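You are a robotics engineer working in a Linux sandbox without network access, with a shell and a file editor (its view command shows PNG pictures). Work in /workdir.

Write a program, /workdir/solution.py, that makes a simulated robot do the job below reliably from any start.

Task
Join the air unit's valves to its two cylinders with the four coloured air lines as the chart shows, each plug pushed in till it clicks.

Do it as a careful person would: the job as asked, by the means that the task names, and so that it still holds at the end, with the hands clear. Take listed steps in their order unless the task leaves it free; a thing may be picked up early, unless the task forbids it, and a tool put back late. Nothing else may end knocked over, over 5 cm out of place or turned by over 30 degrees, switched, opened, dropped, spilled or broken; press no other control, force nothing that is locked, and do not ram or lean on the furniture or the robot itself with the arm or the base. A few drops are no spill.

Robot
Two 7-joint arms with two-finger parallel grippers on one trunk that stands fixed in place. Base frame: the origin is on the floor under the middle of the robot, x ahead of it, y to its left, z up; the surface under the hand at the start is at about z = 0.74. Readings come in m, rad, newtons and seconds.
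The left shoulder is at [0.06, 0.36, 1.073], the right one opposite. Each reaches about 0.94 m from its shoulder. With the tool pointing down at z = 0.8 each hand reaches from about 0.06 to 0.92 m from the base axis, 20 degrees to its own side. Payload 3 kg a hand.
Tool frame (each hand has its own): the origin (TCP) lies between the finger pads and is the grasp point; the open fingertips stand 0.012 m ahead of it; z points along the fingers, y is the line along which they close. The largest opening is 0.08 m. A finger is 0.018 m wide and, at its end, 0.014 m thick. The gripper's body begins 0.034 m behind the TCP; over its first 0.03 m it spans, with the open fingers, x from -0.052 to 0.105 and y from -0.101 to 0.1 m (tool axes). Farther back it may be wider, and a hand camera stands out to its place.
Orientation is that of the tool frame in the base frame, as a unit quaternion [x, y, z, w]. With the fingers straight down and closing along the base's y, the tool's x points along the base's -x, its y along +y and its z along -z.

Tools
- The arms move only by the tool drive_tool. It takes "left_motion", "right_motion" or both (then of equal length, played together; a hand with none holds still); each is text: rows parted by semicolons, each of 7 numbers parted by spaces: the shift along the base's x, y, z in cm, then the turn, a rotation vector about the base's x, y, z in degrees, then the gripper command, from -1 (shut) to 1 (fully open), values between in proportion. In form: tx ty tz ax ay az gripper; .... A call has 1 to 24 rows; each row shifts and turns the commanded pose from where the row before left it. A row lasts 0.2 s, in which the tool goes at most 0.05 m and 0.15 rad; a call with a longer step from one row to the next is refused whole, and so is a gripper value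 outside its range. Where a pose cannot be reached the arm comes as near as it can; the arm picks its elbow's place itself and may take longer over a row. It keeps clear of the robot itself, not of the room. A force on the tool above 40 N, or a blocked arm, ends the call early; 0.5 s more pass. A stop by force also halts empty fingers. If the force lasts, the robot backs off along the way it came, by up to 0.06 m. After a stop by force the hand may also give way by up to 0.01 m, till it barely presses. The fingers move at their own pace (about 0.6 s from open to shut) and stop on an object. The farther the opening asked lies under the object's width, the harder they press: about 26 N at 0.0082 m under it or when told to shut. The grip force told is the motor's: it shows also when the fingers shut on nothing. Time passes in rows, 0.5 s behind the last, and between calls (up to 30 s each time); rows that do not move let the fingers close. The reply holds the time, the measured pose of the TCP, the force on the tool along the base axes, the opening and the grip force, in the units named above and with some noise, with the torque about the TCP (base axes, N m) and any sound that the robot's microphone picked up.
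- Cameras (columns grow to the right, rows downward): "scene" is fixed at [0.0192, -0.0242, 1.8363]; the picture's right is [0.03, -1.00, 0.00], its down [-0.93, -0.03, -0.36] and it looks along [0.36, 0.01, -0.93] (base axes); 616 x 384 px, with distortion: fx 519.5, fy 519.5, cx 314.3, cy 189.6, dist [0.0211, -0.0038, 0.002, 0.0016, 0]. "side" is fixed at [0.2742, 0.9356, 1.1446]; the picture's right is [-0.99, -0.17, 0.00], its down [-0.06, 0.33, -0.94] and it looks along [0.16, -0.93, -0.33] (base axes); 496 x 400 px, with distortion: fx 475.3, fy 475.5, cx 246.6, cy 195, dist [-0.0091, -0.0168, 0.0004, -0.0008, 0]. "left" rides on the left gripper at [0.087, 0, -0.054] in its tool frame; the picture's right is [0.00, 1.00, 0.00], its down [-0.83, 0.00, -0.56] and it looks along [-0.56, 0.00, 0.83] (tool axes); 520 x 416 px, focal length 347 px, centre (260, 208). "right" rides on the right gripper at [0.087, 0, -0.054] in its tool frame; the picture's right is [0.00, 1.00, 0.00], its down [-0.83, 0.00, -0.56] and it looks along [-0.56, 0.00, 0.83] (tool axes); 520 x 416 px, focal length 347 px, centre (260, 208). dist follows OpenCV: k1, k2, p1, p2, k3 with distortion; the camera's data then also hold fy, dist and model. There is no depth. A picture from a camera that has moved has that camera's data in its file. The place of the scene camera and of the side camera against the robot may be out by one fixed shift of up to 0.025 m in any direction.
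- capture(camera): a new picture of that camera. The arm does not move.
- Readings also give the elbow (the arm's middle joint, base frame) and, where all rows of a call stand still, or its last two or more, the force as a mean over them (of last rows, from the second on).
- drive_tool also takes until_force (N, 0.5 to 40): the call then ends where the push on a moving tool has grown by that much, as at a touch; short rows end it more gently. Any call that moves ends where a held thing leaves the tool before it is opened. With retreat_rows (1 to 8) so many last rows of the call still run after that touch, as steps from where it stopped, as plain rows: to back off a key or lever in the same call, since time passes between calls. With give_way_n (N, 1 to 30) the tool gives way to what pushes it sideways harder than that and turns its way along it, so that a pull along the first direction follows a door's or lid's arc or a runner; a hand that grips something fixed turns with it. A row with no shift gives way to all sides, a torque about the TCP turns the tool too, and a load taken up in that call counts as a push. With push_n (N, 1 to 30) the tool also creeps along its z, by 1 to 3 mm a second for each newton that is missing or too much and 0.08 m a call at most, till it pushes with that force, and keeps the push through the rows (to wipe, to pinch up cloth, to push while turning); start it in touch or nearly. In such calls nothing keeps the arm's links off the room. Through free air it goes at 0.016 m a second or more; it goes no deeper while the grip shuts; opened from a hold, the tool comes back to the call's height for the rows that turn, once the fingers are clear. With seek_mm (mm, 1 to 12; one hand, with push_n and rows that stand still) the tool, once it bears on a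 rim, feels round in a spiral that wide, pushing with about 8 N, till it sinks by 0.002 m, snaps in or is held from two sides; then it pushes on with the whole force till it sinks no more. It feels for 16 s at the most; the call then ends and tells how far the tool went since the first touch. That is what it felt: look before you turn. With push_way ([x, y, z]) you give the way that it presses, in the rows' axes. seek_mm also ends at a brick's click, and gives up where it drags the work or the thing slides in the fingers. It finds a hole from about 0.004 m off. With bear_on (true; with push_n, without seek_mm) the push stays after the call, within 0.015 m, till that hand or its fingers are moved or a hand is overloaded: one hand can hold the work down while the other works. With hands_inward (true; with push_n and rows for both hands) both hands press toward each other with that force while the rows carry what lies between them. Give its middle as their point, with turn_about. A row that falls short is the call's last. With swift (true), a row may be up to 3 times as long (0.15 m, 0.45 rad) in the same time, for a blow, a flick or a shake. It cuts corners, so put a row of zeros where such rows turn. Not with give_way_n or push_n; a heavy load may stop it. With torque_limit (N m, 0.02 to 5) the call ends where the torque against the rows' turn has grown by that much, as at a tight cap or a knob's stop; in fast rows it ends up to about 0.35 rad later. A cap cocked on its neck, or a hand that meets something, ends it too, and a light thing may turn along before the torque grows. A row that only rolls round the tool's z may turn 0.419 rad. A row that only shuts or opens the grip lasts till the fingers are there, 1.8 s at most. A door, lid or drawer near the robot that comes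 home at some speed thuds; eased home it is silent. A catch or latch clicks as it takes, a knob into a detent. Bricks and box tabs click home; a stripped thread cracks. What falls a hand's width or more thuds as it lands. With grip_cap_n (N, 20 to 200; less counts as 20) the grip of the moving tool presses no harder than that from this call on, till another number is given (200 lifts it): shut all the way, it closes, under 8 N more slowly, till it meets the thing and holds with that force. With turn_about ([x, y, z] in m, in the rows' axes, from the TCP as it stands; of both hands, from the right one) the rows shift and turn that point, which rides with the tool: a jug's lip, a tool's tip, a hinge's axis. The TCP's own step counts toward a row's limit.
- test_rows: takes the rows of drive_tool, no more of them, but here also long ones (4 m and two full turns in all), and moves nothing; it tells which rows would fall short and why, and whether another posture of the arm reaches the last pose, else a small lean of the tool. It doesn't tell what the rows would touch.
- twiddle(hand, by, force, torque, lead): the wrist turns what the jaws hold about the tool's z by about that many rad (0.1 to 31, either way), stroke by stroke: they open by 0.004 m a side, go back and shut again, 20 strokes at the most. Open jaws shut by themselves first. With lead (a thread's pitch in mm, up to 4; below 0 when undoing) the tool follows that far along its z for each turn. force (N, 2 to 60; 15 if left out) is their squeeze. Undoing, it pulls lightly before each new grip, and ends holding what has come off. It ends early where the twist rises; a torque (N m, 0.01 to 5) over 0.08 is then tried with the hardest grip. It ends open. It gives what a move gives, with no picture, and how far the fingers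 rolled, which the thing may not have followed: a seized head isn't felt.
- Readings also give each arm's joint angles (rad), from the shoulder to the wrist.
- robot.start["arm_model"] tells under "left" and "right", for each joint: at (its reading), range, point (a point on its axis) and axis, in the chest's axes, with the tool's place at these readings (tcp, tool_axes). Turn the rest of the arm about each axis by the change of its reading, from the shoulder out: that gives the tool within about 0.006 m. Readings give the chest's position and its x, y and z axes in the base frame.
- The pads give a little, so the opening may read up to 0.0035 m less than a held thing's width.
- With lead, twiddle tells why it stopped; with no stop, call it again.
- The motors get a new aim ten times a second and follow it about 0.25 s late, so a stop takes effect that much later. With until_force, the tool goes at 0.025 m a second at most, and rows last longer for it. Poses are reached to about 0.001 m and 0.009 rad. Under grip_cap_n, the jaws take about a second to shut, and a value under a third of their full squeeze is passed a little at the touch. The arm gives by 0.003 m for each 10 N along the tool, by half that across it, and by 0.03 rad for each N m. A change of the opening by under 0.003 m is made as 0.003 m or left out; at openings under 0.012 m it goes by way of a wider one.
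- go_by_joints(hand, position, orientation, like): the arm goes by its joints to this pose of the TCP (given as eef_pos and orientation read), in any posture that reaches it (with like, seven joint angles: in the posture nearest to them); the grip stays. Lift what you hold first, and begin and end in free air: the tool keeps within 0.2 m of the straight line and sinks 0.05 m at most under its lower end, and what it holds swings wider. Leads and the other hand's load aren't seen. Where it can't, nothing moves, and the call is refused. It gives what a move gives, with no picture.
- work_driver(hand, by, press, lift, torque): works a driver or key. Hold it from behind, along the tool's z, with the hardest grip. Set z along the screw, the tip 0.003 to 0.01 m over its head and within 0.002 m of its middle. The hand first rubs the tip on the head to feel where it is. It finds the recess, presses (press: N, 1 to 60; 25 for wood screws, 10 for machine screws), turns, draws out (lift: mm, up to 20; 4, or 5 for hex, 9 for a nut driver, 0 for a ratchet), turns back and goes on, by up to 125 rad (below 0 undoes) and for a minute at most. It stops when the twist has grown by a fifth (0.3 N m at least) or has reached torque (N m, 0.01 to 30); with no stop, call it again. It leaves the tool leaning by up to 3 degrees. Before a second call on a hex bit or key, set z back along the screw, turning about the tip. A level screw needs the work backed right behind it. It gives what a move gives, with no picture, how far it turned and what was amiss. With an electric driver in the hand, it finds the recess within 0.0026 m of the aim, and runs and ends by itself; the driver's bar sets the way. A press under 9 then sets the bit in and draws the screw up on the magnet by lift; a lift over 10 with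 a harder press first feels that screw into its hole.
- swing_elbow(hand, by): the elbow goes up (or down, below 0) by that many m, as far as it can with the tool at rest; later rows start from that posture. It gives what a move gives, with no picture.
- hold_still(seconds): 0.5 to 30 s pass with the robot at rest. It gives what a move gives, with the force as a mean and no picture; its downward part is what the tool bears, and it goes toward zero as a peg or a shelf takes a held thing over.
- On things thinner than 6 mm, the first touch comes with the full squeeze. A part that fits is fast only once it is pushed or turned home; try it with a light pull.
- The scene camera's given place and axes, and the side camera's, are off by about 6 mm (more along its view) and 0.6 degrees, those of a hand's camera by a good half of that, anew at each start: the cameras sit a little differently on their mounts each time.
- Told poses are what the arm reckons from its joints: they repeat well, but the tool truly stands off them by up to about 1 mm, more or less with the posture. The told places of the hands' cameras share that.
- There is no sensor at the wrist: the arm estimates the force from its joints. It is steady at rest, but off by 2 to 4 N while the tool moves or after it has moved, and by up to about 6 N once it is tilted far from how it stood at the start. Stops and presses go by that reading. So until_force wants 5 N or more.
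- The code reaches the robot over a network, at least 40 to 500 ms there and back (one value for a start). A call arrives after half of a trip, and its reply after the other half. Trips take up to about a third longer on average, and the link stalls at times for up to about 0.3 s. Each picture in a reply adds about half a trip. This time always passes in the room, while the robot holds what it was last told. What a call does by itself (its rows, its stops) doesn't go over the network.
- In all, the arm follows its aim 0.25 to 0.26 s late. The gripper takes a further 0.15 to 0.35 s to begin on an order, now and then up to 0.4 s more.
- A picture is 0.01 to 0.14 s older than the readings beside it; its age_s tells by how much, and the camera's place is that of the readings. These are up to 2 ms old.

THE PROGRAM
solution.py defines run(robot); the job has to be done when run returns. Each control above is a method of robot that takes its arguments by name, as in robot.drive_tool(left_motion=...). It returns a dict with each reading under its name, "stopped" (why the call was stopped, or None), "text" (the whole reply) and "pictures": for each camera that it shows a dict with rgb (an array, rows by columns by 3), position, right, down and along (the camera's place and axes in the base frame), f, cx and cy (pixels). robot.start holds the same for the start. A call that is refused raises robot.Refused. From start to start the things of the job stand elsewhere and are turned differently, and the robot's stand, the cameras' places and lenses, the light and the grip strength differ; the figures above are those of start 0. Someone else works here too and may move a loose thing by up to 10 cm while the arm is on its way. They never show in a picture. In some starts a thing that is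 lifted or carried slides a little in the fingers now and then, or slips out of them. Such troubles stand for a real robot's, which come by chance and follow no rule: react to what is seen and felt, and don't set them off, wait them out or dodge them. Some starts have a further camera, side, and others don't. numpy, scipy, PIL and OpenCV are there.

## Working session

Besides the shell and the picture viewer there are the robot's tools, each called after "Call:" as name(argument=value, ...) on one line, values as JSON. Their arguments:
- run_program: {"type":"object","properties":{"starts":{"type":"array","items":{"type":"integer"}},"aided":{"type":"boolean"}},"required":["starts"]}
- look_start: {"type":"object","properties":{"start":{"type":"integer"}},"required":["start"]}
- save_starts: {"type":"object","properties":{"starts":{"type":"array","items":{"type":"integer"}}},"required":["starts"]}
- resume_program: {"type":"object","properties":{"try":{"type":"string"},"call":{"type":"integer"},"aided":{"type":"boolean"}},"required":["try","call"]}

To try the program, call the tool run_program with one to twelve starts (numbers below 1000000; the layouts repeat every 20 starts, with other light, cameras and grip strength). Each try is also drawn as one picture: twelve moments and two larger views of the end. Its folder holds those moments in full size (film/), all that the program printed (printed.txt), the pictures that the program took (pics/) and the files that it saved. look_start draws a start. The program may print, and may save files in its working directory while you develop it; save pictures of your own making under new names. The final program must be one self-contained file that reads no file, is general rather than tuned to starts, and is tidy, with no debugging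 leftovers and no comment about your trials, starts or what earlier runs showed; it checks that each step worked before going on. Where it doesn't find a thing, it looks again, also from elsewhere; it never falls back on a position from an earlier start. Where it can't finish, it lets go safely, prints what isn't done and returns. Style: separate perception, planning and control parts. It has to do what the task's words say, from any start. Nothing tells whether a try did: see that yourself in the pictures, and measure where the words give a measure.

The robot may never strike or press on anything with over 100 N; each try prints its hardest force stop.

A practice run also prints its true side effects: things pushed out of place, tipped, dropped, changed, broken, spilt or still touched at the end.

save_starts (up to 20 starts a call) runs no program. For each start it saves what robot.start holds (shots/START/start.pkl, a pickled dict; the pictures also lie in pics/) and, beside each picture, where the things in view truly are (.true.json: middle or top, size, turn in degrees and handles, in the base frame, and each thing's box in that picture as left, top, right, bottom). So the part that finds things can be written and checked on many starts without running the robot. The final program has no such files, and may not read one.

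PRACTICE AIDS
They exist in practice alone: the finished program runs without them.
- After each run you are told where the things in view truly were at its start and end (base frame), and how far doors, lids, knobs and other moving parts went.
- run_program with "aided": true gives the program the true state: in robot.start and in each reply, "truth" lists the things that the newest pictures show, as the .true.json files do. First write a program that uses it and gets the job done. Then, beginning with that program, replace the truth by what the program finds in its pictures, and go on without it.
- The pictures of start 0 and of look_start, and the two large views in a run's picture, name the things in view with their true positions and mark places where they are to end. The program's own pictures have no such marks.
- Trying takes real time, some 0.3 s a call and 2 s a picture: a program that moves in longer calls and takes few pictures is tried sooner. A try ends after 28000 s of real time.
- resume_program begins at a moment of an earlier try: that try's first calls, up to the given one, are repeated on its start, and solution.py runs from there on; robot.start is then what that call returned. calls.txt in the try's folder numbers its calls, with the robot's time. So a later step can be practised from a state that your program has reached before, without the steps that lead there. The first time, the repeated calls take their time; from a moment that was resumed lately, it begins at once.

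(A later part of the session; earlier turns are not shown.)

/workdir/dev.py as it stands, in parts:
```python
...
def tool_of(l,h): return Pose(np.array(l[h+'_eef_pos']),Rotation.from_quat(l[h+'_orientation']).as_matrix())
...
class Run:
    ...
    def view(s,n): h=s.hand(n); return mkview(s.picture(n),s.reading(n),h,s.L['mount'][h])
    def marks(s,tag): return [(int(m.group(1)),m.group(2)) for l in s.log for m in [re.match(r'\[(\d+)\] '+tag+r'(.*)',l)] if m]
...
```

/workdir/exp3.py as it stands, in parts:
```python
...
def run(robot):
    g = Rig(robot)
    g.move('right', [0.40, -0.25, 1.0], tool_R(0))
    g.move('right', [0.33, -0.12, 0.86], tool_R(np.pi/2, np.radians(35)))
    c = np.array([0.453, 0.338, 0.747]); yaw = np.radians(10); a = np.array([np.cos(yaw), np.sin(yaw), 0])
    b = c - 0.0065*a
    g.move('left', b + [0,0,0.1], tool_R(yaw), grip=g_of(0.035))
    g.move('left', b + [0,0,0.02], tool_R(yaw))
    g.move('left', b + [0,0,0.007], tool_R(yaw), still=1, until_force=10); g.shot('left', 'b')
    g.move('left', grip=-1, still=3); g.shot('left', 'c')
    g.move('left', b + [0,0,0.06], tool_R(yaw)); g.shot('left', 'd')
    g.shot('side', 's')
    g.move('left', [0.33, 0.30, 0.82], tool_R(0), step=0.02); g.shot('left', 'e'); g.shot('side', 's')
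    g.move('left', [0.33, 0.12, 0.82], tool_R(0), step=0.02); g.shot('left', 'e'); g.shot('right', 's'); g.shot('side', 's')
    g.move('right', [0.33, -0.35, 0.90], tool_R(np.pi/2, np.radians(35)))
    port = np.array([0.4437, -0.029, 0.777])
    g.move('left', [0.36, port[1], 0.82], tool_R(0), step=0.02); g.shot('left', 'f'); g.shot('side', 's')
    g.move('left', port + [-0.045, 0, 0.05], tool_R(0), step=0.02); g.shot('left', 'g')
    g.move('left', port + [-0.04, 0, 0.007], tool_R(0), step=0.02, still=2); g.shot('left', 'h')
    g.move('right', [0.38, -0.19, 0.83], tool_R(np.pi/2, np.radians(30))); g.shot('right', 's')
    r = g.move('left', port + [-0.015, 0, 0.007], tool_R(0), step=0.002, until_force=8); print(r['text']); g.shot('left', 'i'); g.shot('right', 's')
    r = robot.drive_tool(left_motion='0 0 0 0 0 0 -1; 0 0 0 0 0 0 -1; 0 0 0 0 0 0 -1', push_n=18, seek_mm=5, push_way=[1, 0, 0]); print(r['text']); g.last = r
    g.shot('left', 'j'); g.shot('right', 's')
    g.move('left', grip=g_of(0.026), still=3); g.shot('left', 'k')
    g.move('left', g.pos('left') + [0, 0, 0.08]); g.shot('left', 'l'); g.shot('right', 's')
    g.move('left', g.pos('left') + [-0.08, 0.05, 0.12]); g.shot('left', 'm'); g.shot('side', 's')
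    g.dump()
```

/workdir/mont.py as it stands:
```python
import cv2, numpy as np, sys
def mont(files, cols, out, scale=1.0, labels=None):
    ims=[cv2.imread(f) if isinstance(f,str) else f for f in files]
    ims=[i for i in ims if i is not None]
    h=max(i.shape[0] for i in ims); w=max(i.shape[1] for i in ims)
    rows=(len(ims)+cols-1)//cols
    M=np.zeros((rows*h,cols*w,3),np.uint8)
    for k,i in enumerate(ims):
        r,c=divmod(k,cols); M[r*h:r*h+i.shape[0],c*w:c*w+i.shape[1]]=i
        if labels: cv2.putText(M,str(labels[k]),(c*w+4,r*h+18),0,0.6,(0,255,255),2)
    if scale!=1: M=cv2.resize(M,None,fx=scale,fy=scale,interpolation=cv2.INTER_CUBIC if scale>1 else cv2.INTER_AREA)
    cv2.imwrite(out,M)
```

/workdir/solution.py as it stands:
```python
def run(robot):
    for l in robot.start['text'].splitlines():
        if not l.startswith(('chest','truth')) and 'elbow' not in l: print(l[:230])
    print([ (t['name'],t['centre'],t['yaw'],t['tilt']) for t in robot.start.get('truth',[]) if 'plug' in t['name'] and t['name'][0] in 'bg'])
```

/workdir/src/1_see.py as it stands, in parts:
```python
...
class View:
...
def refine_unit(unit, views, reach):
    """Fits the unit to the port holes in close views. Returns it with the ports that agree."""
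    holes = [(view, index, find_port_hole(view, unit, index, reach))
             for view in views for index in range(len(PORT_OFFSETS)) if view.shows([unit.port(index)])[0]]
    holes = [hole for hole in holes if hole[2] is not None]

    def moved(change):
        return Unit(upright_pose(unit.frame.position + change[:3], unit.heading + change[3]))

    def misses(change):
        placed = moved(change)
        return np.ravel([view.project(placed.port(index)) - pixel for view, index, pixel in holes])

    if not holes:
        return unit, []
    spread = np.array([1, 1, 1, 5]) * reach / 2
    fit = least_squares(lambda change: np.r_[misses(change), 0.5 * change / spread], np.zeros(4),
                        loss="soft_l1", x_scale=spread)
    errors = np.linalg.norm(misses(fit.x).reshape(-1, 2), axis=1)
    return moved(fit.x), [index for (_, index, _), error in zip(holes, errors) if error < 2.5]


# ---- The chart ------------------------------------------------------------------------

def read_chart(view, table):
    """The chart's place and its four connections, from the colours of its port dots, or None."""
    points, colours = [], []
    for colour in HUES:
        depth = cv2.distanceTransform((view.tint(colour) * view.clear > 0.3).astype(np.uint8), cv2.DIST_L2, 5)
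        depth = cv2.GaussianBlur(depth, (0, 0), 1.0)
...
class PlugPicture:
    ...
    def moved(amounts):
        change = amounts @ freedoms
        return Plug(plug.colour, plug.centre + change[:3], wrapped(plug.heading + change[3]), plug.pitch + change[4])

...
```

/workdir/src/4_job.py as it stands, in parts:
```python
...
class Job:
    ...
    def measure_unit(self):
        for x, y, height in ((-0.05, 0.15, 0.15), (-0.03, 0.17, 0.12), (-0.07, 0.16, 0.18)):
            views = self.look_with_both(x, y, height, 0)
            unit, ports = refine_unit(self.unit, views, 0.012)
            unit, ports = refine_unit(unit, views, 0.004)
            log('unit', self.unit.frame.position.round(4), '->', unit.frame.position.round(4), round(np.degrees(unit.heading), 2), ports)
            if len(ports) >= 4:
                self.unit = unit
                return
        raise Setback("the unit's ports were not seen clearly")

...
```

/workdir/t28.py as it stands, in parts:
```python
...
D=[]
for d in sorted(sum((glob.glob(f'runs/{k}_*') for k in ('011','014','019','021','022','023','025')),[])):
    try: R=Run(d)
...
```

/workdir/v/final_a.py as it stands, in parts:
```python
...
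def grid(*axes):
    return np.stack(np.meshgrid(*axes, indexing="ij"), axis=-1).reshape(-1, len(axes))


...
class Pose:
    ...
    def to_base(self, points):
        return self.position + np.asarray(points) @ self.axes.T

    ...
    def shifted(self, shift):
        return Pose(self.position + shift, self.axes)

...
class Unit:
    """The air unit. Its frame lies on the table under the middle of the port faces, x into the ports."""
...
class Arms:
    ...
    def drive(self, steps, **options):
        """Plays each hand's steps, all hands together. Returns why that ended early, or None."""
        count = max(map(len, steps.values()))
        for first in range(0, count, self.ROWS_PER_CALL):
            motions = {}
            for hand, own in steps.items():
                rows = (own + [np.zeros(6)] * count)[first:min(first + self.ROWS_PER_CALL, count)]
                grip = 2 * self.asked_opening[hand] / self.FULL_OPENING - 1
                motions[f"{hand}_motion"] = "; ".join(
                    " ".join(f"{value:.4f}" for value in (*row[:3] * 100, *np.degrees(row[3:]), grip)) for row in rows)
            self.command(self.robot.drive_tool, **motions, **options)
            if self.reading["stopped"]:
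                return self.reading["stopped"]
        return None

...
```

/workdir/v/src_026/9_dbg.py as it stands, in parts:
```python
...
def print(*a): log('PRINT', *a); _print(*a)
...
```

Call:
resume_program(try="026_start309", call=135, aided=true)

```text
start 309: the program ran to its end; ended at 295 s after 0 calls; force stops 1, the hardest at 40 N; side effects: au green b is still touched; picture: runs/029_start309/film.png
truly, at the start (base frame, m): blue air line middle [0.507, -0.405, 0.743]; blue tube plug middle [0.593, -0.376, 0.747], turned -71.0 degrees; blue tube plug middle [0.607, -0.417, 0.747], turned -71.0 degrees; red air line middle [0.569, 0.289, 0.743]; red tube plug middle [0.655, 0.327, 0.747], turned -80.0 degrees; red tube plug middle [0.663, 0.283, 0.747], turned -80.0 degrees; yellow air line middle [0.406, 0.298, 0.743]; yellow tube plug middle [0.504, 0.29, 0.747], turned -108.0 degrees; yellow tube plug middle [0.49, 0.248, 0.747], turned -108.0 degrees; green air line middle [0.379, -0.485, 0.743]; green tube plug middle [0.466, -0.439, 0.747], turned -76.0 degrees; green tube plug middle [0.477, -0.482, 0.747], turned -76.0 degrees; air line chart middle [0.714, -0.094, 0.875], turned -96.0 degrees
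truly, at the end (base frame, m): blue air line middle [0.393, 0.047, 0.761]; blue tube plug middle [0.481, 0.068, 0.782], turned -90.0 degrees; blue tube plug middle [0.481, -0.003, 0.782], turned -90.0 degrees; red air line middle [0.399, 0.048, 0.766]; red tube plug middle [0.481, 0.136, 0.782], turned -90.0 degrees; red tube plug middle [0.481, -0.041, 0.782], turned -90.0 degrees; yellow air line middle [0.416, 0.295, 0.743]; yellow tube plug middle [0.516, 0.308, 0.747], turned -97.0 degrees; yellow tube plug middle [0.497, 0.229, 0.747], turned -115.0 degrees; green air line middle [0.379, -0.486, 0.743]; green tube plug middle [0.467, -0.454, 0.747], turned -86.0 degrees; green tube plug middle [0.476, -0.482, 0.747], turned -75.0 degrees; air line chart middle [0.714, -0.094, 0.875], turned -96.0 degrees; levelling foot middle [0.908, -0.47, 0.775], turned -87.0 degrees
time: 294.9
left_eef_pos: [0.3765, 0.4618, 1.1081]
left_orientation: [0.001, 1.0, 0.001, -0.001]
left_contact_force: [-0.6, 1.1, 0.0]
left_wrist_torque: [0.01, -0.01, 0.03]
left_opening: 0.0801
left_finger_force: 0.0
left_joint angles: [0.216, -0.794, -0.44, 2.613, -0.323, 1.288, -0.01]
right_eef_pos: [0.4589, -0.4538, 0.7627]
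right_orientation: [-0.028, 0.998, 0.001, 0.052]
right_contact_force: [0.7, 1.2, 0.4]
right_wrist_torque: [-0.41, 0.29, -0.12]
right_opening: 0.021
right_finger_force: 0.1
right_joint angles: [0.251, 0.419, -0.283, 2.581, 1.148, 0.129, -1.196]
left joints allow a turn about the tool's z of: [4.363, -3.316]
stops so far: 1, the hardest at 40 N
[('blue tube plug', [0.481, 0.068, 0.782], -90.0, 89), ('blue tube plug', [0.481, -0.003, 0.782], -90.0, 90), ('green tube plug', [0.467, -0.454, 0.747], -86.0, 90), ('green tube plug', [0.476, -0.482, 0.747], -75.0, 90)]
```

```bash
cd /workdir && cp v/final_a.py solution.py && cat > t33.py <<'E'
from dev import *
rows=[]
for d in sorted(sum((glob.glob(f'runs/{k}_*') for k in ('019','021','022','023')),[])):
    R=Run(d)
    for n,t in R.marks('down'):
        if n+1>=len(R.calls) or R.calls[n+1][0]!='drive_tool': continue
        k=R.calls[n+1][1]; h='left' if 'left_motion' in k else 'right'
        if float(k[h+'_motion'].split(';')[0].split()[-1])>-0.99: continue
        a,b=R.calls[n][2],R.calls[n+1][2]; P=tool_of(a,h); Q=tool_of(b,h)
        tip=lambda P,o:P.to_base(grid([-0.009,0.009],[-o/2-0.014,o/2+0.014],[0.012]))[:,2].min()-0.74
        err=np.array(t[t.index('[')+1:t.index(']')].split(),float)
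        pinch=any(m==n+1 for m,_ in R.marks('pinch'))
        rows.append((d[5:],n,pinch,tip(P,a[h+'_opening'])*1000,tip(Q,0.014)*1000,err[2],(R.unit.table-0.74)*1000,a[h+'_opening'],bool(b['stopped']),a[h+'_joint angles'][5],b[h+'_contact_force'][2]))
A=np.array([r[2:] for r in rows],float)
G=A[A[:,0]==0]
print(len(G),'tip',np.percentile(G[:,1],[0,1,5,25,50,75,95]).round(1),'err',np.percentile(G[:,3],[0,1,5,25,50,75,95]).round(1),'table',np.percentile(G[:,4],[0,5,50,95,100]).round(1))
for r in sorted(rows,key=lambda r:r[3])[:14]: print(r[:3],np.round(r[3:],3))
print('stopped'); 
for r in rows:
    if r[8]: print(r[:3],np.round(r[3:],3))
print('near singular',(np.abs(A[:,7])<0.15).sum())
E
python3 t33.py
```

```text
453 tip [0.1 0.2 0.5 1.3 1.7 2.2 3. ] err [-1.3 -0.9 -0.6 -0.2  0.1  0.3  0.8] table [-1.9 -1.6 -0.4  0.3  1.1]
('021_start205', 500, True) [-0.012  0.474  1.7   -1.595  0.019  1.     0.255 -0.9  ]
('021_start207', 66, False) [ 0.087 -0.008 -0.2   -1.863  0.026  0.     0.18  -0.2  ]
('021_start205', 319, True) [ 0.132  0.139  1.8   -1.595  0.02   0.     0.176 -0.5  ]
('021_start205', 405, True) [ 0.139  0.159  1.9   -1.595  0.02   0.     0.075  1.6  ]
('021_start207', 18, False) [ 0.141  0.196 -0.1   -1.863  0.026  0.     0.394 -2.   ]
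('021_start205', 564, False) [ 0.152  0.573 -0.4   -1.595  0.035  0.     0.614  0.1  ]
('021_start205', 420, True) [ 0.168  0.269  1.8   -1.595  0.02   0.     0.232 -0.1  ]
('021_start205', 461, False) [ 0.181  0.262 -0.5   -1.595  0.026  0.     0.012 -0.9  ]
('022_start221', 193, False) [ 0.195  0.351 -0.7   -1.139  0.026  0.     0.028 -0.5  ]
('022_start238', 216, False) [ 0.219  0.342 -0.    -1.844  0.026  0.     0.119  1.2  ]
('021_start205', 548, True) [ 0.23   0.439  1.9   -1.595  0.02   0.     0.368  0.4  ]
('022_start238', 117, False) [ 0.239  0.284 -0.    -1.844  0.043  0.     0.288  0.5  ]
('021_start205', 375, True) [ 0.239  0.24   1.9   -1.595  0.02   0.     0.201  1.1  ]
('021_start205', 390, True) [ 0.242  0.258  2.    -1.595  0.02   0.     0.12   0.4  ]
stopped
('021_start205', 500, True) [-0.012  0.474  1.7   -1.595  0.019  1.     0.255 -0.9  ]
near singular 150
```

```bash
cd /workdir && python3 - <<'E'
from dev import *
from mont import mont
d='runs/026_start305/pics/'
mont([d+f+'.png' for f in ['273_left','274_right']],2,'v/m.png',1.4)
U=json.load(open('v/units.json')); rows=[]
for d in sorted(sum((glob.glob(f'runs/{k}_*') for k in ('019','021','022','023')),[])):
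    R=Run(d); s=int(d.split('start')[1]); u=np.r_[U[str(s%20)],0.74]; n=R.marks('unit')[0][0]
    cams=np.mean([R.view(k).position for k in (n-1,n)],axis=0); sight=R.unit.frame.position+PORT_HEIGHT*UP-cams
    rows.append(np.r_[(R.unit.frame.position-u)*1000,sight[0]/sight[2]])
A=np.array(rows); print(A.mean(0).round(2),A.std(0).round(2)); print(np.corrcoef(A[:,:3].T).round(2)); print('slope x/z',np.polyfit(A[:,2],A[:,0],1))
E
```

```text
[-0.28 -0.05 -0.48 -0.85] [0.63 0.4  0.6  0.01]
[[ 1.   -0.07 -0.61]
 [-0.07  1.    0.31]
 [-0.61  0.31  1.  ]]
slope x/z [-0.64037217 -0.58646684]
```

View /workdir/v/m.png

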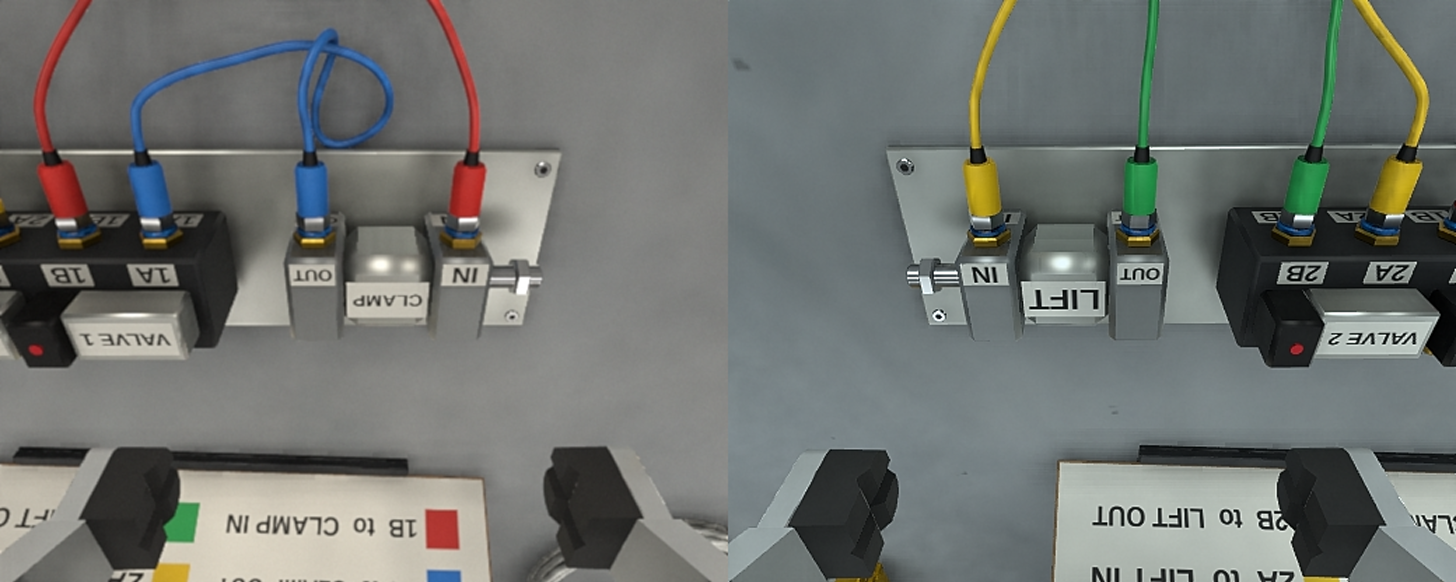

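```bash
cd /workdir && python3 - <<'E'
def sub(p,a,b):
    s=open(p).read(); assert s.count(a)==1,(p,a); open(p,'w').write(s.replace(a,b))
sub('src/1_see.py','''    return moved(fit.x), [index for (_, index, _), error in zip(holes, errors) if error < 2.5]

''','''    return moved(fit.x), [index for (_, index, _), error in zip(holes, errors) if error < 2.5]


def steadied_depth(unit, views):
    """Depth is what pictures tell least well: a table height that agrees with the told one is averaged with it."""
    sight = unit.frame.position + PORT_HEIGHT * UP - np.mean([view.position for view in views], axis=0)
    off = NOMINAL_TABLE - unit.table
    return Unit(unit.frame.shifted(sight / sight[2] * off / 2)) if abs(off) < 0.004 else unit

''')
sub('src/4_job.py','''                self.unit = unit
''','''                self.unit = steadied_depth(unit, views)
''')
E
./build.sh final && awk 'length>120{print FILENAME": "FNR": "length}' solution.py; cp solution.py v/final_b.py; md5sum solution.py
```

```text
1473 solution.py
bfc407e57bb9ec44a0cdab0f1461b9b9  solution.py
```

Call:
run_program(starts=[312,313,314,315,316,317,318,319,325,329,1207,5438])

```text
start 312: the program ran to its end; ended at 521 s after 208 calls; force stops 0; side effects: none; picture: runs/030_start312/film.png
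truly, at the start (base frame, m): blue air line middle [0.301, -0.396, 0.743]; blue tube plug middle [0.392, -0.36, 0.747], turned -81.0 degrees; blue tube plug middle [0.398, -0.403, 0.747], turned -81.0 degrees; red air line middle [0.397, 0.307, 0.743]; red tube plug middle [0.472, 0.369, 0.747], turned -64.0 degrees; red tube plug middle [0.492, 0.33, 0.747], turned -64.0 degrees; yellow air line middle [0.507, 0.187, 0.747]; yellow tube plug middle [0.589, 0.231, 0.747], turned -67.0 degrees; yellow tube plug middle [0.607, 0.19, 0.747], turned -67.0 degrees; green air line middle [0.501, -0.528, 0.743]; green tube plug middle [0.564, -0.454, 0.747], turned -54.0 degrees; green tube plug middle [0.59, -0.489, 0.747], turned -54.0 degrees; air line chart middle [0.729, -0.096, 0.875], turned -84.0 degrees
truly, at the end (base frame, m): blue air line middle [0.341, 0.031, 0.761]; blue tube plug middle [0.431, 0.068, 0.782], turned -90.0 degrees; blue tube plug middle [0.431, -0.003, 0.782], turned -90.0 degrees; red air line middle [0.347, 0.047, 0.766]; red tube plug middle [0.432, 0.136, 0.782], turned -90.0 degrees; red tube plug middle [0.431, -0.041, 0.782], turned -90.0 degrees; yellow air line middle [0.348, -0.163, 0.766]; yellow tube plug middle [0.431, -0.079, 0.782], turned -90.0 degrees; yellow tube plug middle [0.431, -0.256, 0.782], turned -90.0 degrees; green air line middle [0.341, -0.149, 0.76]; green tube plug middle [0.431, -0.117, 0.782], turned -90.0 degrees; green tube plug middle [0.431, -0.188, 0.782], turned -90.0 degrees
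All four lines are joined as the chart shows.

start 313: the program ran to its end; ended at 509 s after 209 calls; force stops 0; side effects: none; picture: runs/030_start313/film.png
truly, at the start (base frame, m): blue air line middle [0.329, -0.346, 0.743]; blue tube plug middle [0.427, -0.344, 0.747], turned -102.0 degrees; blue tube plug middle [0.417, -0.387, 0.747], turned -102.0 degrees; red air line middle [0.384, 0.263, 0.743]; red tube plug middle [0.466, 0.317, 0.747], turned -70.0 degrees; red tube plug middle [0.481, 0.275, 0.747], turned -70.0 degrees; yellow air line middle [0.526, 0.173, 0.743]; yellow tube plug middle [0.621, 0.196, 0.747], turned -89.0 degrees; yellow tube plug middle [0.621, 0.152, 0.747], turned -89.0 degrees; green air line middle [0.526, -0.518, 0.743]; green tube plug middle [0.622, -0.5, 0.747], turned -93.0 degrees; green tube plug middle [0.619, -0.544, 0.747], turned -93.0 degrees; air line chart middle [0.756, -0.143, 0.875], turned -103.0 degrees
truly, at the end (base frame, m): blue air line middle [0.391, -0.016, 0.761]; blue tube plug middle [0.481, 0.018, 0.782], turned -90.0 degrees; blue tube plug middle [0.481, -0.053, 0.782], turned -90.0 degrees; red air line middle [0.397, -0.003, 0.767]; red tube plug middle [0.481, 0.086, 0.782], turned -90.0 degrees; red tube plug middle [0.481, -0.091, 0.782], turned -90.0 degrees; yellow air line middle [0.397, -0.217, 0.766]; yellow tube plug middle [0.481, -0.129, 0.782], turned -90.0 degrees; yellow tube plug middle [0.481, -0.306, 0.782], turned -90.0 degrees; green air line middle [0.39, -0.201, 0.761]; green tube plug middle [0.481, -0.167, 0.782], turned -90.0 degrees; green tube plug middle [0.481, -0.238, 0.782], turned -90.0 degrees
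All four lines are joined as the chart shows.

start 314: the program ran to its end; ended at 526 s after 210 calls; force stops 0; side effects: none; picture: runs/030_start314/film.png
truly, at the start (base frame, m): blue air line middle [0.529, -0.269, 0.743]; blue tube plug middle [0.607, -0.211, 0.747], turned -66.0 degrees; blue tube plug middle [0.625, -0.251, 0.747], turned -66.0 degrees; red air line middle [0.512, 0.399, 0.743]; red tube plug middle [0.594, 0.453, 0.747], turned -70.0 degrees; red tube plug middle [0.609, 0.412, 0.747], turned -70.0 degrees; yellow air line middle [0.29, 0.413, 0.743]; yellow tube plug middle [0.388, 0.412, 0.747], turned -103.0 degrees; yellow tube plug middle [0.377, 0.369, 0.747], turned -103.0 degrees; green air line middle [0.429, -0.222, 0.743]; green tube plug middle [0.519, -0.184, 0.747], turned -80.0 degrees; green tube plug middle [0.526, -0.227, 0.747], turned -80.0 degrees; air line chart middle [0.742, 0.121, 0.875], turned -75.0 degrees
truly, at the end (base frame, m): blue air line middle [0.341, 0.18, 0.761]; blue tube plug middle [0.432, 0.218, 0.782], turned -90.0 degrees; blue tube plug middle [0.432, 0.147, 0.782], turned -90.0 degrees; red air line middle [0.348, 0.198, 0.766]; red tube plug middle [0.432, 0.286, 0.782], turned -90.0 degrees; red tube plug middle [0.432, 0.109, 0.782], turned -90.0 degrees; yellow air line middle [0.347, -0.016, 0.766]; yellow tube plug middle [0.432, 0.071, 0.782], turned -90.0 degrees; yellow tube plug middle [0.431, -0.106, 0.782], turned -90.0 degrees; green air line middle [0.341, -0.006, 0.76]; green tube plug middle [0.432, 0.033, 0.782], turned -90.0 degrees; green tube plug middle [0.431, -0.038, 0.782], turned -90.0 degrees
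All four lines are joined as the chart shows.

start 315: the program ran to its end; ended at 536 s after 222 calls; force stops 0; side effects: none; picture: runs/030_start315/film.png
truly, at the start (base frame, m): blue air line middle [0.313, -0.37, 0.743]; blue tube plug middle [0.41, -0.38, 0.747], turned -109.0 degrees; blue tube plug middle [0.395, -0.422, 0.747], turned -109.0 degrees; red air line middle [0.451, 0.318, 0.743]; red tube plug middle [0.549, 0.313, 0.747], turned -106.0 degrees; red tube plug middle [0.536, 0.271, 0.747], turned -106.0 degrees; yellow air line middle [0.329, 0.209, 0.743]; yellow tube plug middle [0.425, 0.228, 0.747], turned -92.0 degrees; yellow tube plug middle [0.423, 0.184, 0.747], turned -92.0 degrees; green air line middle [0.279, -0.509, 0.743]; green tube plug middle [0.376, -0.494, 0.747], turned -95.0 degrees; green tube plug middle [0.372, -0.538, 0.747], turned -95.0 degrees; air line chart middle [0.765, -0.11, 0.875], turned -77.0 degrees; tied tube coil middle [0.85, 0.31, 0.751], turned -160.0 degrees
truly, at the end (base frame, m): blue air line middle [0.341, -0.02, 0.761]; blue tube plug middle [0.431, 0.018, 0.782], turned -90.0 degrees; blue tube plug middle [0.431, -0.053, 0.782], turned -90.0 degrees; red air line middle [0.347, -0.003, 0.766]; red tube plug middle [0.431, 0.086, 0.782], turned -89.0 degrees; red tube plug middle [0.431, -0.091, 0.782], turned -90.0 degrees; yellow air line middle [0.347, -0.217, 0.766]; yellow tube plug middle [0.431, -0.129, 0.782], turned -89.0 degrees; yellow tube plug middle [0.431, -0.306, 0.782], turned -90.0 degrees; green air line middle [0.34, -0.202, 0.761]; green tube plug middle [0.431, -0.167, 0.782], turned -90.0 degrees; green tube plug middle [0.431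, -0.238, 0.782], turned -89.0 degrees
All four lines are joined as the chart shows.

start 316: the program ran to its end; ended at 480 s after 209 calls; force stops 0; side effects: none; picture: runs/030_start316/film.png
truly, at the start (base frame, m): blue air line middle [0.56, -0.272, 0.743]; blue tube plug middle [0.634, -0.209, 0.747], turned -63.0 degrees; blue tube plug middle [0.654, -0.248, 0.747], turned -62.0 degrees; red air line middle [0.514, 0.524, 0.743]; red tube plug middle [0.612, 0.523, 0.747], turned -103.0 degrees; red tube plug middle [0.602, 0.481, 0.747], turned -103.0 degrees; yellow air line middle [0.357, 0.418, 0.743]; yellow tube plug middle [0.454, 0.406, 0.747], turned -110.0 degrees; yellow tube plug middle [0.439, 0.365, 0.747], turned -110.0 degrees; green air line middle [0.353, -0.345, 0.743]; green tube plug middle [0.448, -0.321, 0.747], turned -89.0 degrees; green tube plug middle [0.449, -0.365, 0.747], turned -89.0 degrees; air line chart middle [0.773, 0.135, 0.875], turned -82.0 degrees
truly, at the end (base frame, m): blue air line middle [0.39, 0.18, 0.761]; blue tube plug middle [0.481, 0.218, 0.782], turned -90.0 degrees; blue tube plug middle [0.481, 0.147, 0.782], turned -90.0 degrees; red air line middle [0.397, 0.197, 0.766]; red tube plug middle [0.481, 0.286, 0.782], turned -90.0 degrees; red tube plug middle [0.481, 0.109, 0.782], turned -90.0 degrees; yellow air line middle [0.397, -0.017, 0.766]; yellow tube plug middle [0.481, 0.071, 0.782], turned -90.0 degrees; yellow tube plug middle [0.481, -0.106, 0.782], turned -89.0 degrees; green air line middle [0.39, -0.001, 0.761]; green tube plug middle [0.481, 0.033, 0.782], turned -90.0 degrees; green tube plug middle [0.481, -0.038, 0.782], turned -90.0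 degrees
All four lines are joined as the chart shows.

start 317: the program ran to its end; ended at 448 s after 207 calls; force stops 0; side effects: none; picture: runs/030_start317/film.png
truly, at the start (base frame, m): blue air line middle [0.602, -0.332, 0.743]; blue tube plug middle [0.702, -0.334, 0.747], turned -129.0 degrees; blue tube plug middle [0.675, -0.368, 0.747], turned -129.0 degrees; red air line middle [0.389, 0.321, 0.743]; red tube plug middle [0.462, 0.387, 0.747], turned -61.0 degrees; red tube plug middle [0.483, 0.348, 0.747], turned -61.0 degrees; yellow air line middle [0.521, 0.298, 0.743]; yellow tube plug middle [0.619, 0.306, 0.747], turned -98.0 degrees; yellow tube plug middle [0.613, 0.263, 0.747], turned -98.0 degrees; green air line middle [0.419, -0.506, 0.743]; green tube plug middle [0.504, -0.458, 0.747], turned -74.0 degrees; green tube plug middle [0.516, -0.5, 0.747], turned -74.0 degrees; air line chart middle [0.753, -0.015, 0.875], turned -92.0 degrees
truly, at the end (base frame, m): blue air line middle [0.448, 0.004, 0.761]; blue tube plug middle [0.531, 0.068, 0.782], turned -89.0 degrees; blue tube plug middle [0.531, -0.003, 0.782], turned -90.0 degrees; red air line middle [0.448, 0.048, 0.763]; red tube plug middle [0.531, 0.136, 0.782], turned -90.0 degrees; red tube plug middle [0.531, -0.041, 0.782], turned -90.0 degrees; yellow air line middle [0.448, -0.169, 0.765]; yellow tube plug middle [0.531, -0.079, 0.782], turned -92.0 degrees; yellow tube plug middle [0.531, -0.256, 0.782], turned -89.0 degrees; green air line middle [0.44, -0.15, 0.76]; green tube plug middle [0.531, -0.117, 0.782], turned -90.0 degrees; green tube plug middle [0.531, -0.188, 0.782], turned -90.0 degrees
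All four lines are joined as the chart shows.

start 318: the program ran to its end; ended at 484 s after 211 calls; force stops 0; side effects: none; picture: runs/030_start318/film.png
truly, at the start (base frame, m): blue air line middle [0.493, -0.343, 0.743]; blue tube plug middle [0.592, -0.333, 0.747], turned -103.0 degrees; blue tube plug middle [0.582, -0.376, 0.747], turned -103.0 degrees; red air line middle [0.536, 0.229, 0.745]; red tube plug middle [0.613, 0.227, 0.747], turned -77.0 degrees; red tube plug middle [0.623, 0.184, 0.747], turned -77.0 degrees; yellow air line middle [0.459, 0.326, 0.743]; yellow tube plug middle [0.554, 0.302, 0.747], turned -117.0 degrees; yellow tube plug middle [0.534, 0.263, 0.747], turned -117.0 degrees; green air line middle [0.431, -0.409, 0.743]; green tube plug middle [0.528, -0.419, 0.747], turned -109.0 degrees; green tube plug middle [0.514, -0.461, 0.747], turned -109.0 degrees; air line chart middle [0.745, -0.098, 0.875], turned -82.0 degrees
truly, at the end (base frame, m): blue air line middle [0.341, 0.023, 0.761]; blue tube plug middle [0.432, 0.068, 0.782], turned -90.0 degrees; blue tube plug middle [0.431, -0.003, 0.782], turned -90.0 degrees; red air line middle [0.351, 0.06, 0.766]; red tube plug middle [0.431, 0.136, 0.783], turned -90.0 degrees; red tube plug middle [0.431, -0.041, 0.782], turned -90.0 degrees; yellow air line middle [0.347, -0.167, 0.766]; yellow tube plug middle [0.431, -0.079, 0.782], turned -90.0 degrees; yellow tube plug middle [0.431, -0.256, 0.782], turned -90.0 degrees; green air line middle [0.34, -0.151, 0.761]; green tube plug middle [0.431, -0.117, 0.782], turned -90.0 degrees; green tube plug middle [0.431, -0.188, 0.782], turned -90.0 degrees
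All four lines are joined as the chart shows.

start 319: the program ran to its end; ended at 452 s after 208 calls; force stops 0; side effects: none; picture: runs/030_start319/film.png
truly, at the start (base frame, m): blue air line middle [0.45, -0.386, 0.743]; blue tube plug middle [0.547, -0.398, 0.747], turned -113.0 degrees; blue tube plug middle [0.53, -0.438, 0.747], turned -113.0 degrees; red air line middle [0.509, 0.392, 0.743]; red tube plug middle [0.598, 0.351, 0.747], turned -128.0 degrees; red tube plug middle [0.571, 0.316, 0.747], turned -128.0 degrees; yellow air line middle [0.573, 0.173, 0.743]; yellow tube plug middle [0.67, 0.187, 0.747], turned -95.0 degrees; yellow tube plug middle [0.667, 0.143, 0.747], turned -95.0 degrees; green air line middle [0.357, -0.551, 0.743]; green tube plug middle [0.442, -0.503, 0.747], turned -73.0 degrees; green tube plug middle [0.454, -0.545, 0.747], turned -73.0 degrees; air line chart middle [0.694, -0.229, 0.875], turned -92.0 degrees
truly, at the end (base frame, m): blue air line middle [0.391, -0.023, 0.761]; blue tube plug middle [0.481, 0.018, 0.782], turned -90.0 degrees; blue tube plug middle [0.481, -0.053, 0.782], turned -90.0 degrees; red air line middle [0.397, -0.003, 0.766]; red tube plug middle [0.482, 0.086, 0.782], turned -90.0 degrees; red tube plug middle [0.481, -0.091, 0.782], turned -90.0 degrees; yellow air line middle [0.397, -0.218, 0.766]; yellow tube plug middle [0.481, -0.129, 0.782], turned -90.0 degrees; yellow tube plug middle [0.481, -0.306, 0.782], turned -90.0 degrees; green air line middle [0.39, -0.201, 0.761]; green tube plug middle [0.481, -0.167, 0.782], turned -90.0 degrees; green tube plug middle [0.481, -0.238, 0.782], turned -90.0 degrees
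All four lines are joined as the chart shows.

start 325: the program ran to its end; ended at 471 s after 212 calls; force stops 0; side effects: none; picture: runs/030_start325/film.png
truly, at the start (base frame, m): blue air line middle [0.509, -0.15, 0.746]; blue tube plug middle [0.605, -0.125, 0.747], turned -93.0 degrees; blue tube plug middle [0.603, -0.169, 0.747], turned -93.0 degrees; red air line middle [0.414, 0.501, 0.743]; red tube plug middle [0.496, 0.555, 0.747], turned -69.0 degrees; red tube plug middle [0.511, 0.514, 0.747], turned -69.0 degrees; yellow air line middle [0.312, 0.431, 0.743]; yellow tube plug middle [0.409, 0.442, 0.747], turned -96.0 degrees; yellow tube plug middle [0.404, 0.398, 0.747], turned -96.0 degrees; green air line middle [0.501, -0.325, 0.743]; green tube plug middle [0.579, -0.266, 0.747], turned -66.0 degrees; green tube plug middle [0.597, -0.306, 0.747], turned -66.0 degrees; air line chart middle [0.742, 0.122, 0.875], turned -93.0 degrees
truly, at the end (base frame, m): blue air line middle [0.369, 0.204, 0.765]; blue tube plug middle [0.431, 0.218, 0.782], turned -89.0 degrees; blue tube plug middle [0.431, 0.147, 0.782], turned -90.0 degrees; red air line middle [0.349, 0.197, 0.761]; red tube plug middle [0.431, 0.286, 0.782], turned -90.0 degrees; red tube plug middle [0.431, 0.109, 0.782], turned -90.0 degrees; yellow air line middle [0.347, -0.017, 0.766]; yellow tube plug middle [0.431, 0.071, 0.782], turned -90.0 degrees; yellow tube plug middle [0.431, -0.106, 0.782], turned -90.0 degrees; green air line middle [0.341, -0.001, 0.761]; green tube plug middle [0.431, 0.033, 0.782], turned -90.0 degrees; green tube plug middle [0.431, -0.038, 0.782], turned -90.0 degrees
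All four lines are joined as the chart shows.

start 329: the program ran to its end; ended at 506 s after 210 calls; force stops 0; side effects: none; picture: runs/030_start329/film.png
truly, at the start (base frame, m): blue air line middle [0.507, -0.405, 0.743]; blue tube plug middle [0.593, -0.376, 0.747], turned -71.0 degrees; blue tube plug middle [0.607, -0.417, 0.747], turned -71.0 degrees; red air line middle [0.569, 0.288, 0.743]; red tube plug middle [0.655, 0.326, 0.747], turned -80.0 degrees; red tube plug middle [0.663, 0.283, 0.747], turned -80.0 degrees; yellow air line middle [0.406, 0.297, 0.743]; yellow tube plug middle [0.504, 0.289, 0.747], turned -108.0 degrees; yellow tube plug middle [0.49, 0.248, 0.747], turned -108.0 degrees; green air line middle [0.379, -0.485, 0.743]; green tube plug middle [0.465, -0.44, 0.747], turned -76.0 degrees; green tube plug middle [0.476, -0.482, 0.747], turned -76.0 degrees; air line chart middle [0.714, -0.095, 0.875], turned -96.0 degrees
truly, at the end (base frame, m): blue air line middle [0.393, 0.047, 0.761]; blue tube plug middle [0.481, 0.068, 0.782], turned -90.0 degrees; blue tube plug middle [0.481, -0.003, 0.782], turned -90.0 degrees; red air line middle [0.399, 0.047, 0.765]; red tube plug middle [0.482, 0.136, 0.782], turned -90.0 degrees; red tube plug middle [0.481, -0.041, 0.782], turned -90.0 degrees; yellow air line middle [0.397, -0.167, 0.765]; yellow tube plug middle [0.481, -0.079, 0.782], turned -89.0 degrees; yellow tube plug middle [0.481, -0.256, 0.782], turned -90.0 degrees; green air line middle [0.39, -0.152, 0.76]; green tube plug middle [0.481, -0.117, 0.782], turned -90.0 degrees; green tube plug middle [0.481, -0.188, 0.782], turned -90.0 degrees
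All four lines are joined as the chart shows.

start 1207: the program ran to its end; ended at 605 s after 278 calls; force stops 0; side effects: none; picture: runs/030_start1207/film.png
truly, at the start (base frame, m): blue air line middle [0.485, -0.19, 0.743]; blue tube plug middle [0.58, -0.21, 0.747], turned -115.0 degrees; blue tube plug middle [0.562, -0.25, 0.747], turned -115.0 degrees; red air line middle [0.628, 0.495, 0.743]; red tube plug middle [0.726, 0.498, 0.747], turned -102.0 degrees; red tube plug middle [0.717, 0.454, 0.747], turned -102.0 degrees; yellow air line middle [0.611, 0.367, 0.743]; yellow tube plug middle [0.693, 0.403, 0.747], turned -64.0 degrees; yellow tube plug middle [0.712, 0.364, 0.747], turned -64.0 degrees; green air line middle [0.632, -0.362, 0.743]; green tube plug middle [0.696, -0.288, 0.747], turned -54.0 degrees; green tube plug middle [0.722, -0.324, 0.747], turned -54.0 degrees
truly, at the end (base frame, m): blue air line middle [0.49, 0.182, 0.761]; blue tube plug middle [0.582, 0.218, 0.782], turned -90.0 degrees; blue tube plug middle [0.582, 0.147, 0.782], turned -90.0 degrees; red air line middle [0.498, 0.197, 0.766]; red tube plug middle [0.582, 0.286, 0.782], turned -91.0 degrees; red tube plug middle [0.581, 0.109, 0.782], turned -90.0 degrees; yellow air line middle [0.499, -0.013, 0.764]; yellow tube plug middle [0.581, 0.071, 0.782], turned -90.0 degrees; yellow tube plug middle [0.581, -0.106, 0.782], turned -90.0 degrees; green air line middle [0.49, 0.0, 0.759]; green tube plug middle [0.581, 0.033, 0.781], turned -90.0 degrees; green tube plug middle [0.581, -0.038, 0.781], turned -90.0 degrees
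Setback: the left hand ended 0.086 m short (stopped in row 4 (left hand): the held thing left the tool; the commanded pose is now the measured one)
Setback: the left hand ended 0.165 m short (stopped in row 7 (left hand): the held thing left the tool; the commanded pose is now the measured one)
Setback: from close by, the yellow plug is not where it can be taken
All four lines are joined as the chart shows.

start 5438: the program ran to its end; ended at 488 s after 217 calls; force stops 0; side effects: none; picture: runs/030_start5438/film.png
truly, at the start (base frame, m): blue air line middle [0.493, -0.343, 0.743]; blue tube plug middle [0.592, -0.333, 0.747], turned -103.0 degrees; blue tube plug middle [0.583, -0.375, 0.747], turned -103.0 degrees; red air line middle [0.536, 0.229, 0.745]; red tube plug middle [0.612, 0.227, 0.747], turned -77.0 degrees; red tube plug middle [0.622, 0.184, 0.747], turned -77.0 degrees; yellow air line middle [0.459, 0.326, 0.743]; yellow tube plug middle [0.554, 0.302, 0.747], turned -117.0 degrees; yellow tube plug middle [0.534, 0.263, 0.747], turned -117.0 degrees; green air line middle [0.431, -0.409, 0.743]; green tube plug middle [0.528, -0.419, 0.747], turned -109.0 degrees; green tube plug middle [0.514, -0.461, 0.747], turned -109.0 degrees; air line chart middle [0.745, -0.098, 0.875], turned -82.0 degrees
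truly, at the end (base frame, m): blue air line middle [0.342, 0.023, 0.76]; blue tube plug middle [0.431, 0.068, 0.782], turned -90.0 degrees; blue tube plug middle [0.431, -0.003, 0.782], turned -90.0 degrees; red air line middle [0.352, 0.061, 0.764]; red tube plug middle [0.431, 0.136, 0.782], turned -90.0 degrees; red tube plug middle [0.431, -0.041, 0.782], turned -90.0 degrees; yellow air line middle [0.347, -0.167, 0.766]; yellow tube plug middle [0.431, -0.079, 0.782], turned -90.0 degrees; yellow tube plug middle [0.431, -0.256, 0.782], turned -90.0 degrees; green air line middle [0.34, -0.151, 0.761]; green tube plug middle [0.431, -0.117, 0.782], turned -90.0 degrees; green tube plug middle [0.431, -0.188, 0.782], turned -90.0 degrees
All four lines are joined as the chart shows.
```

```bash
cd /workdir && python3 - <<'E'
import glob,cv2,numpy as np,os
from mont import mont
ims=[];L=[]
for d in sorted(glob.glob('runs/030_*')):
    F=sorted(glob.glob(d+'/pics/*.png'),key=lambda f:int(os.path.basename(f).split('_')[0]))[-2:]
    l,r=[cv2.imread(f) for f in F]
    ims.append(np.hstack([r[40:280,100:],l[40:280,:420]])); L.append(d[9:])
mont(ims,2,'v/m.png',1.0,L)
E
```

```text
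(no output)
```

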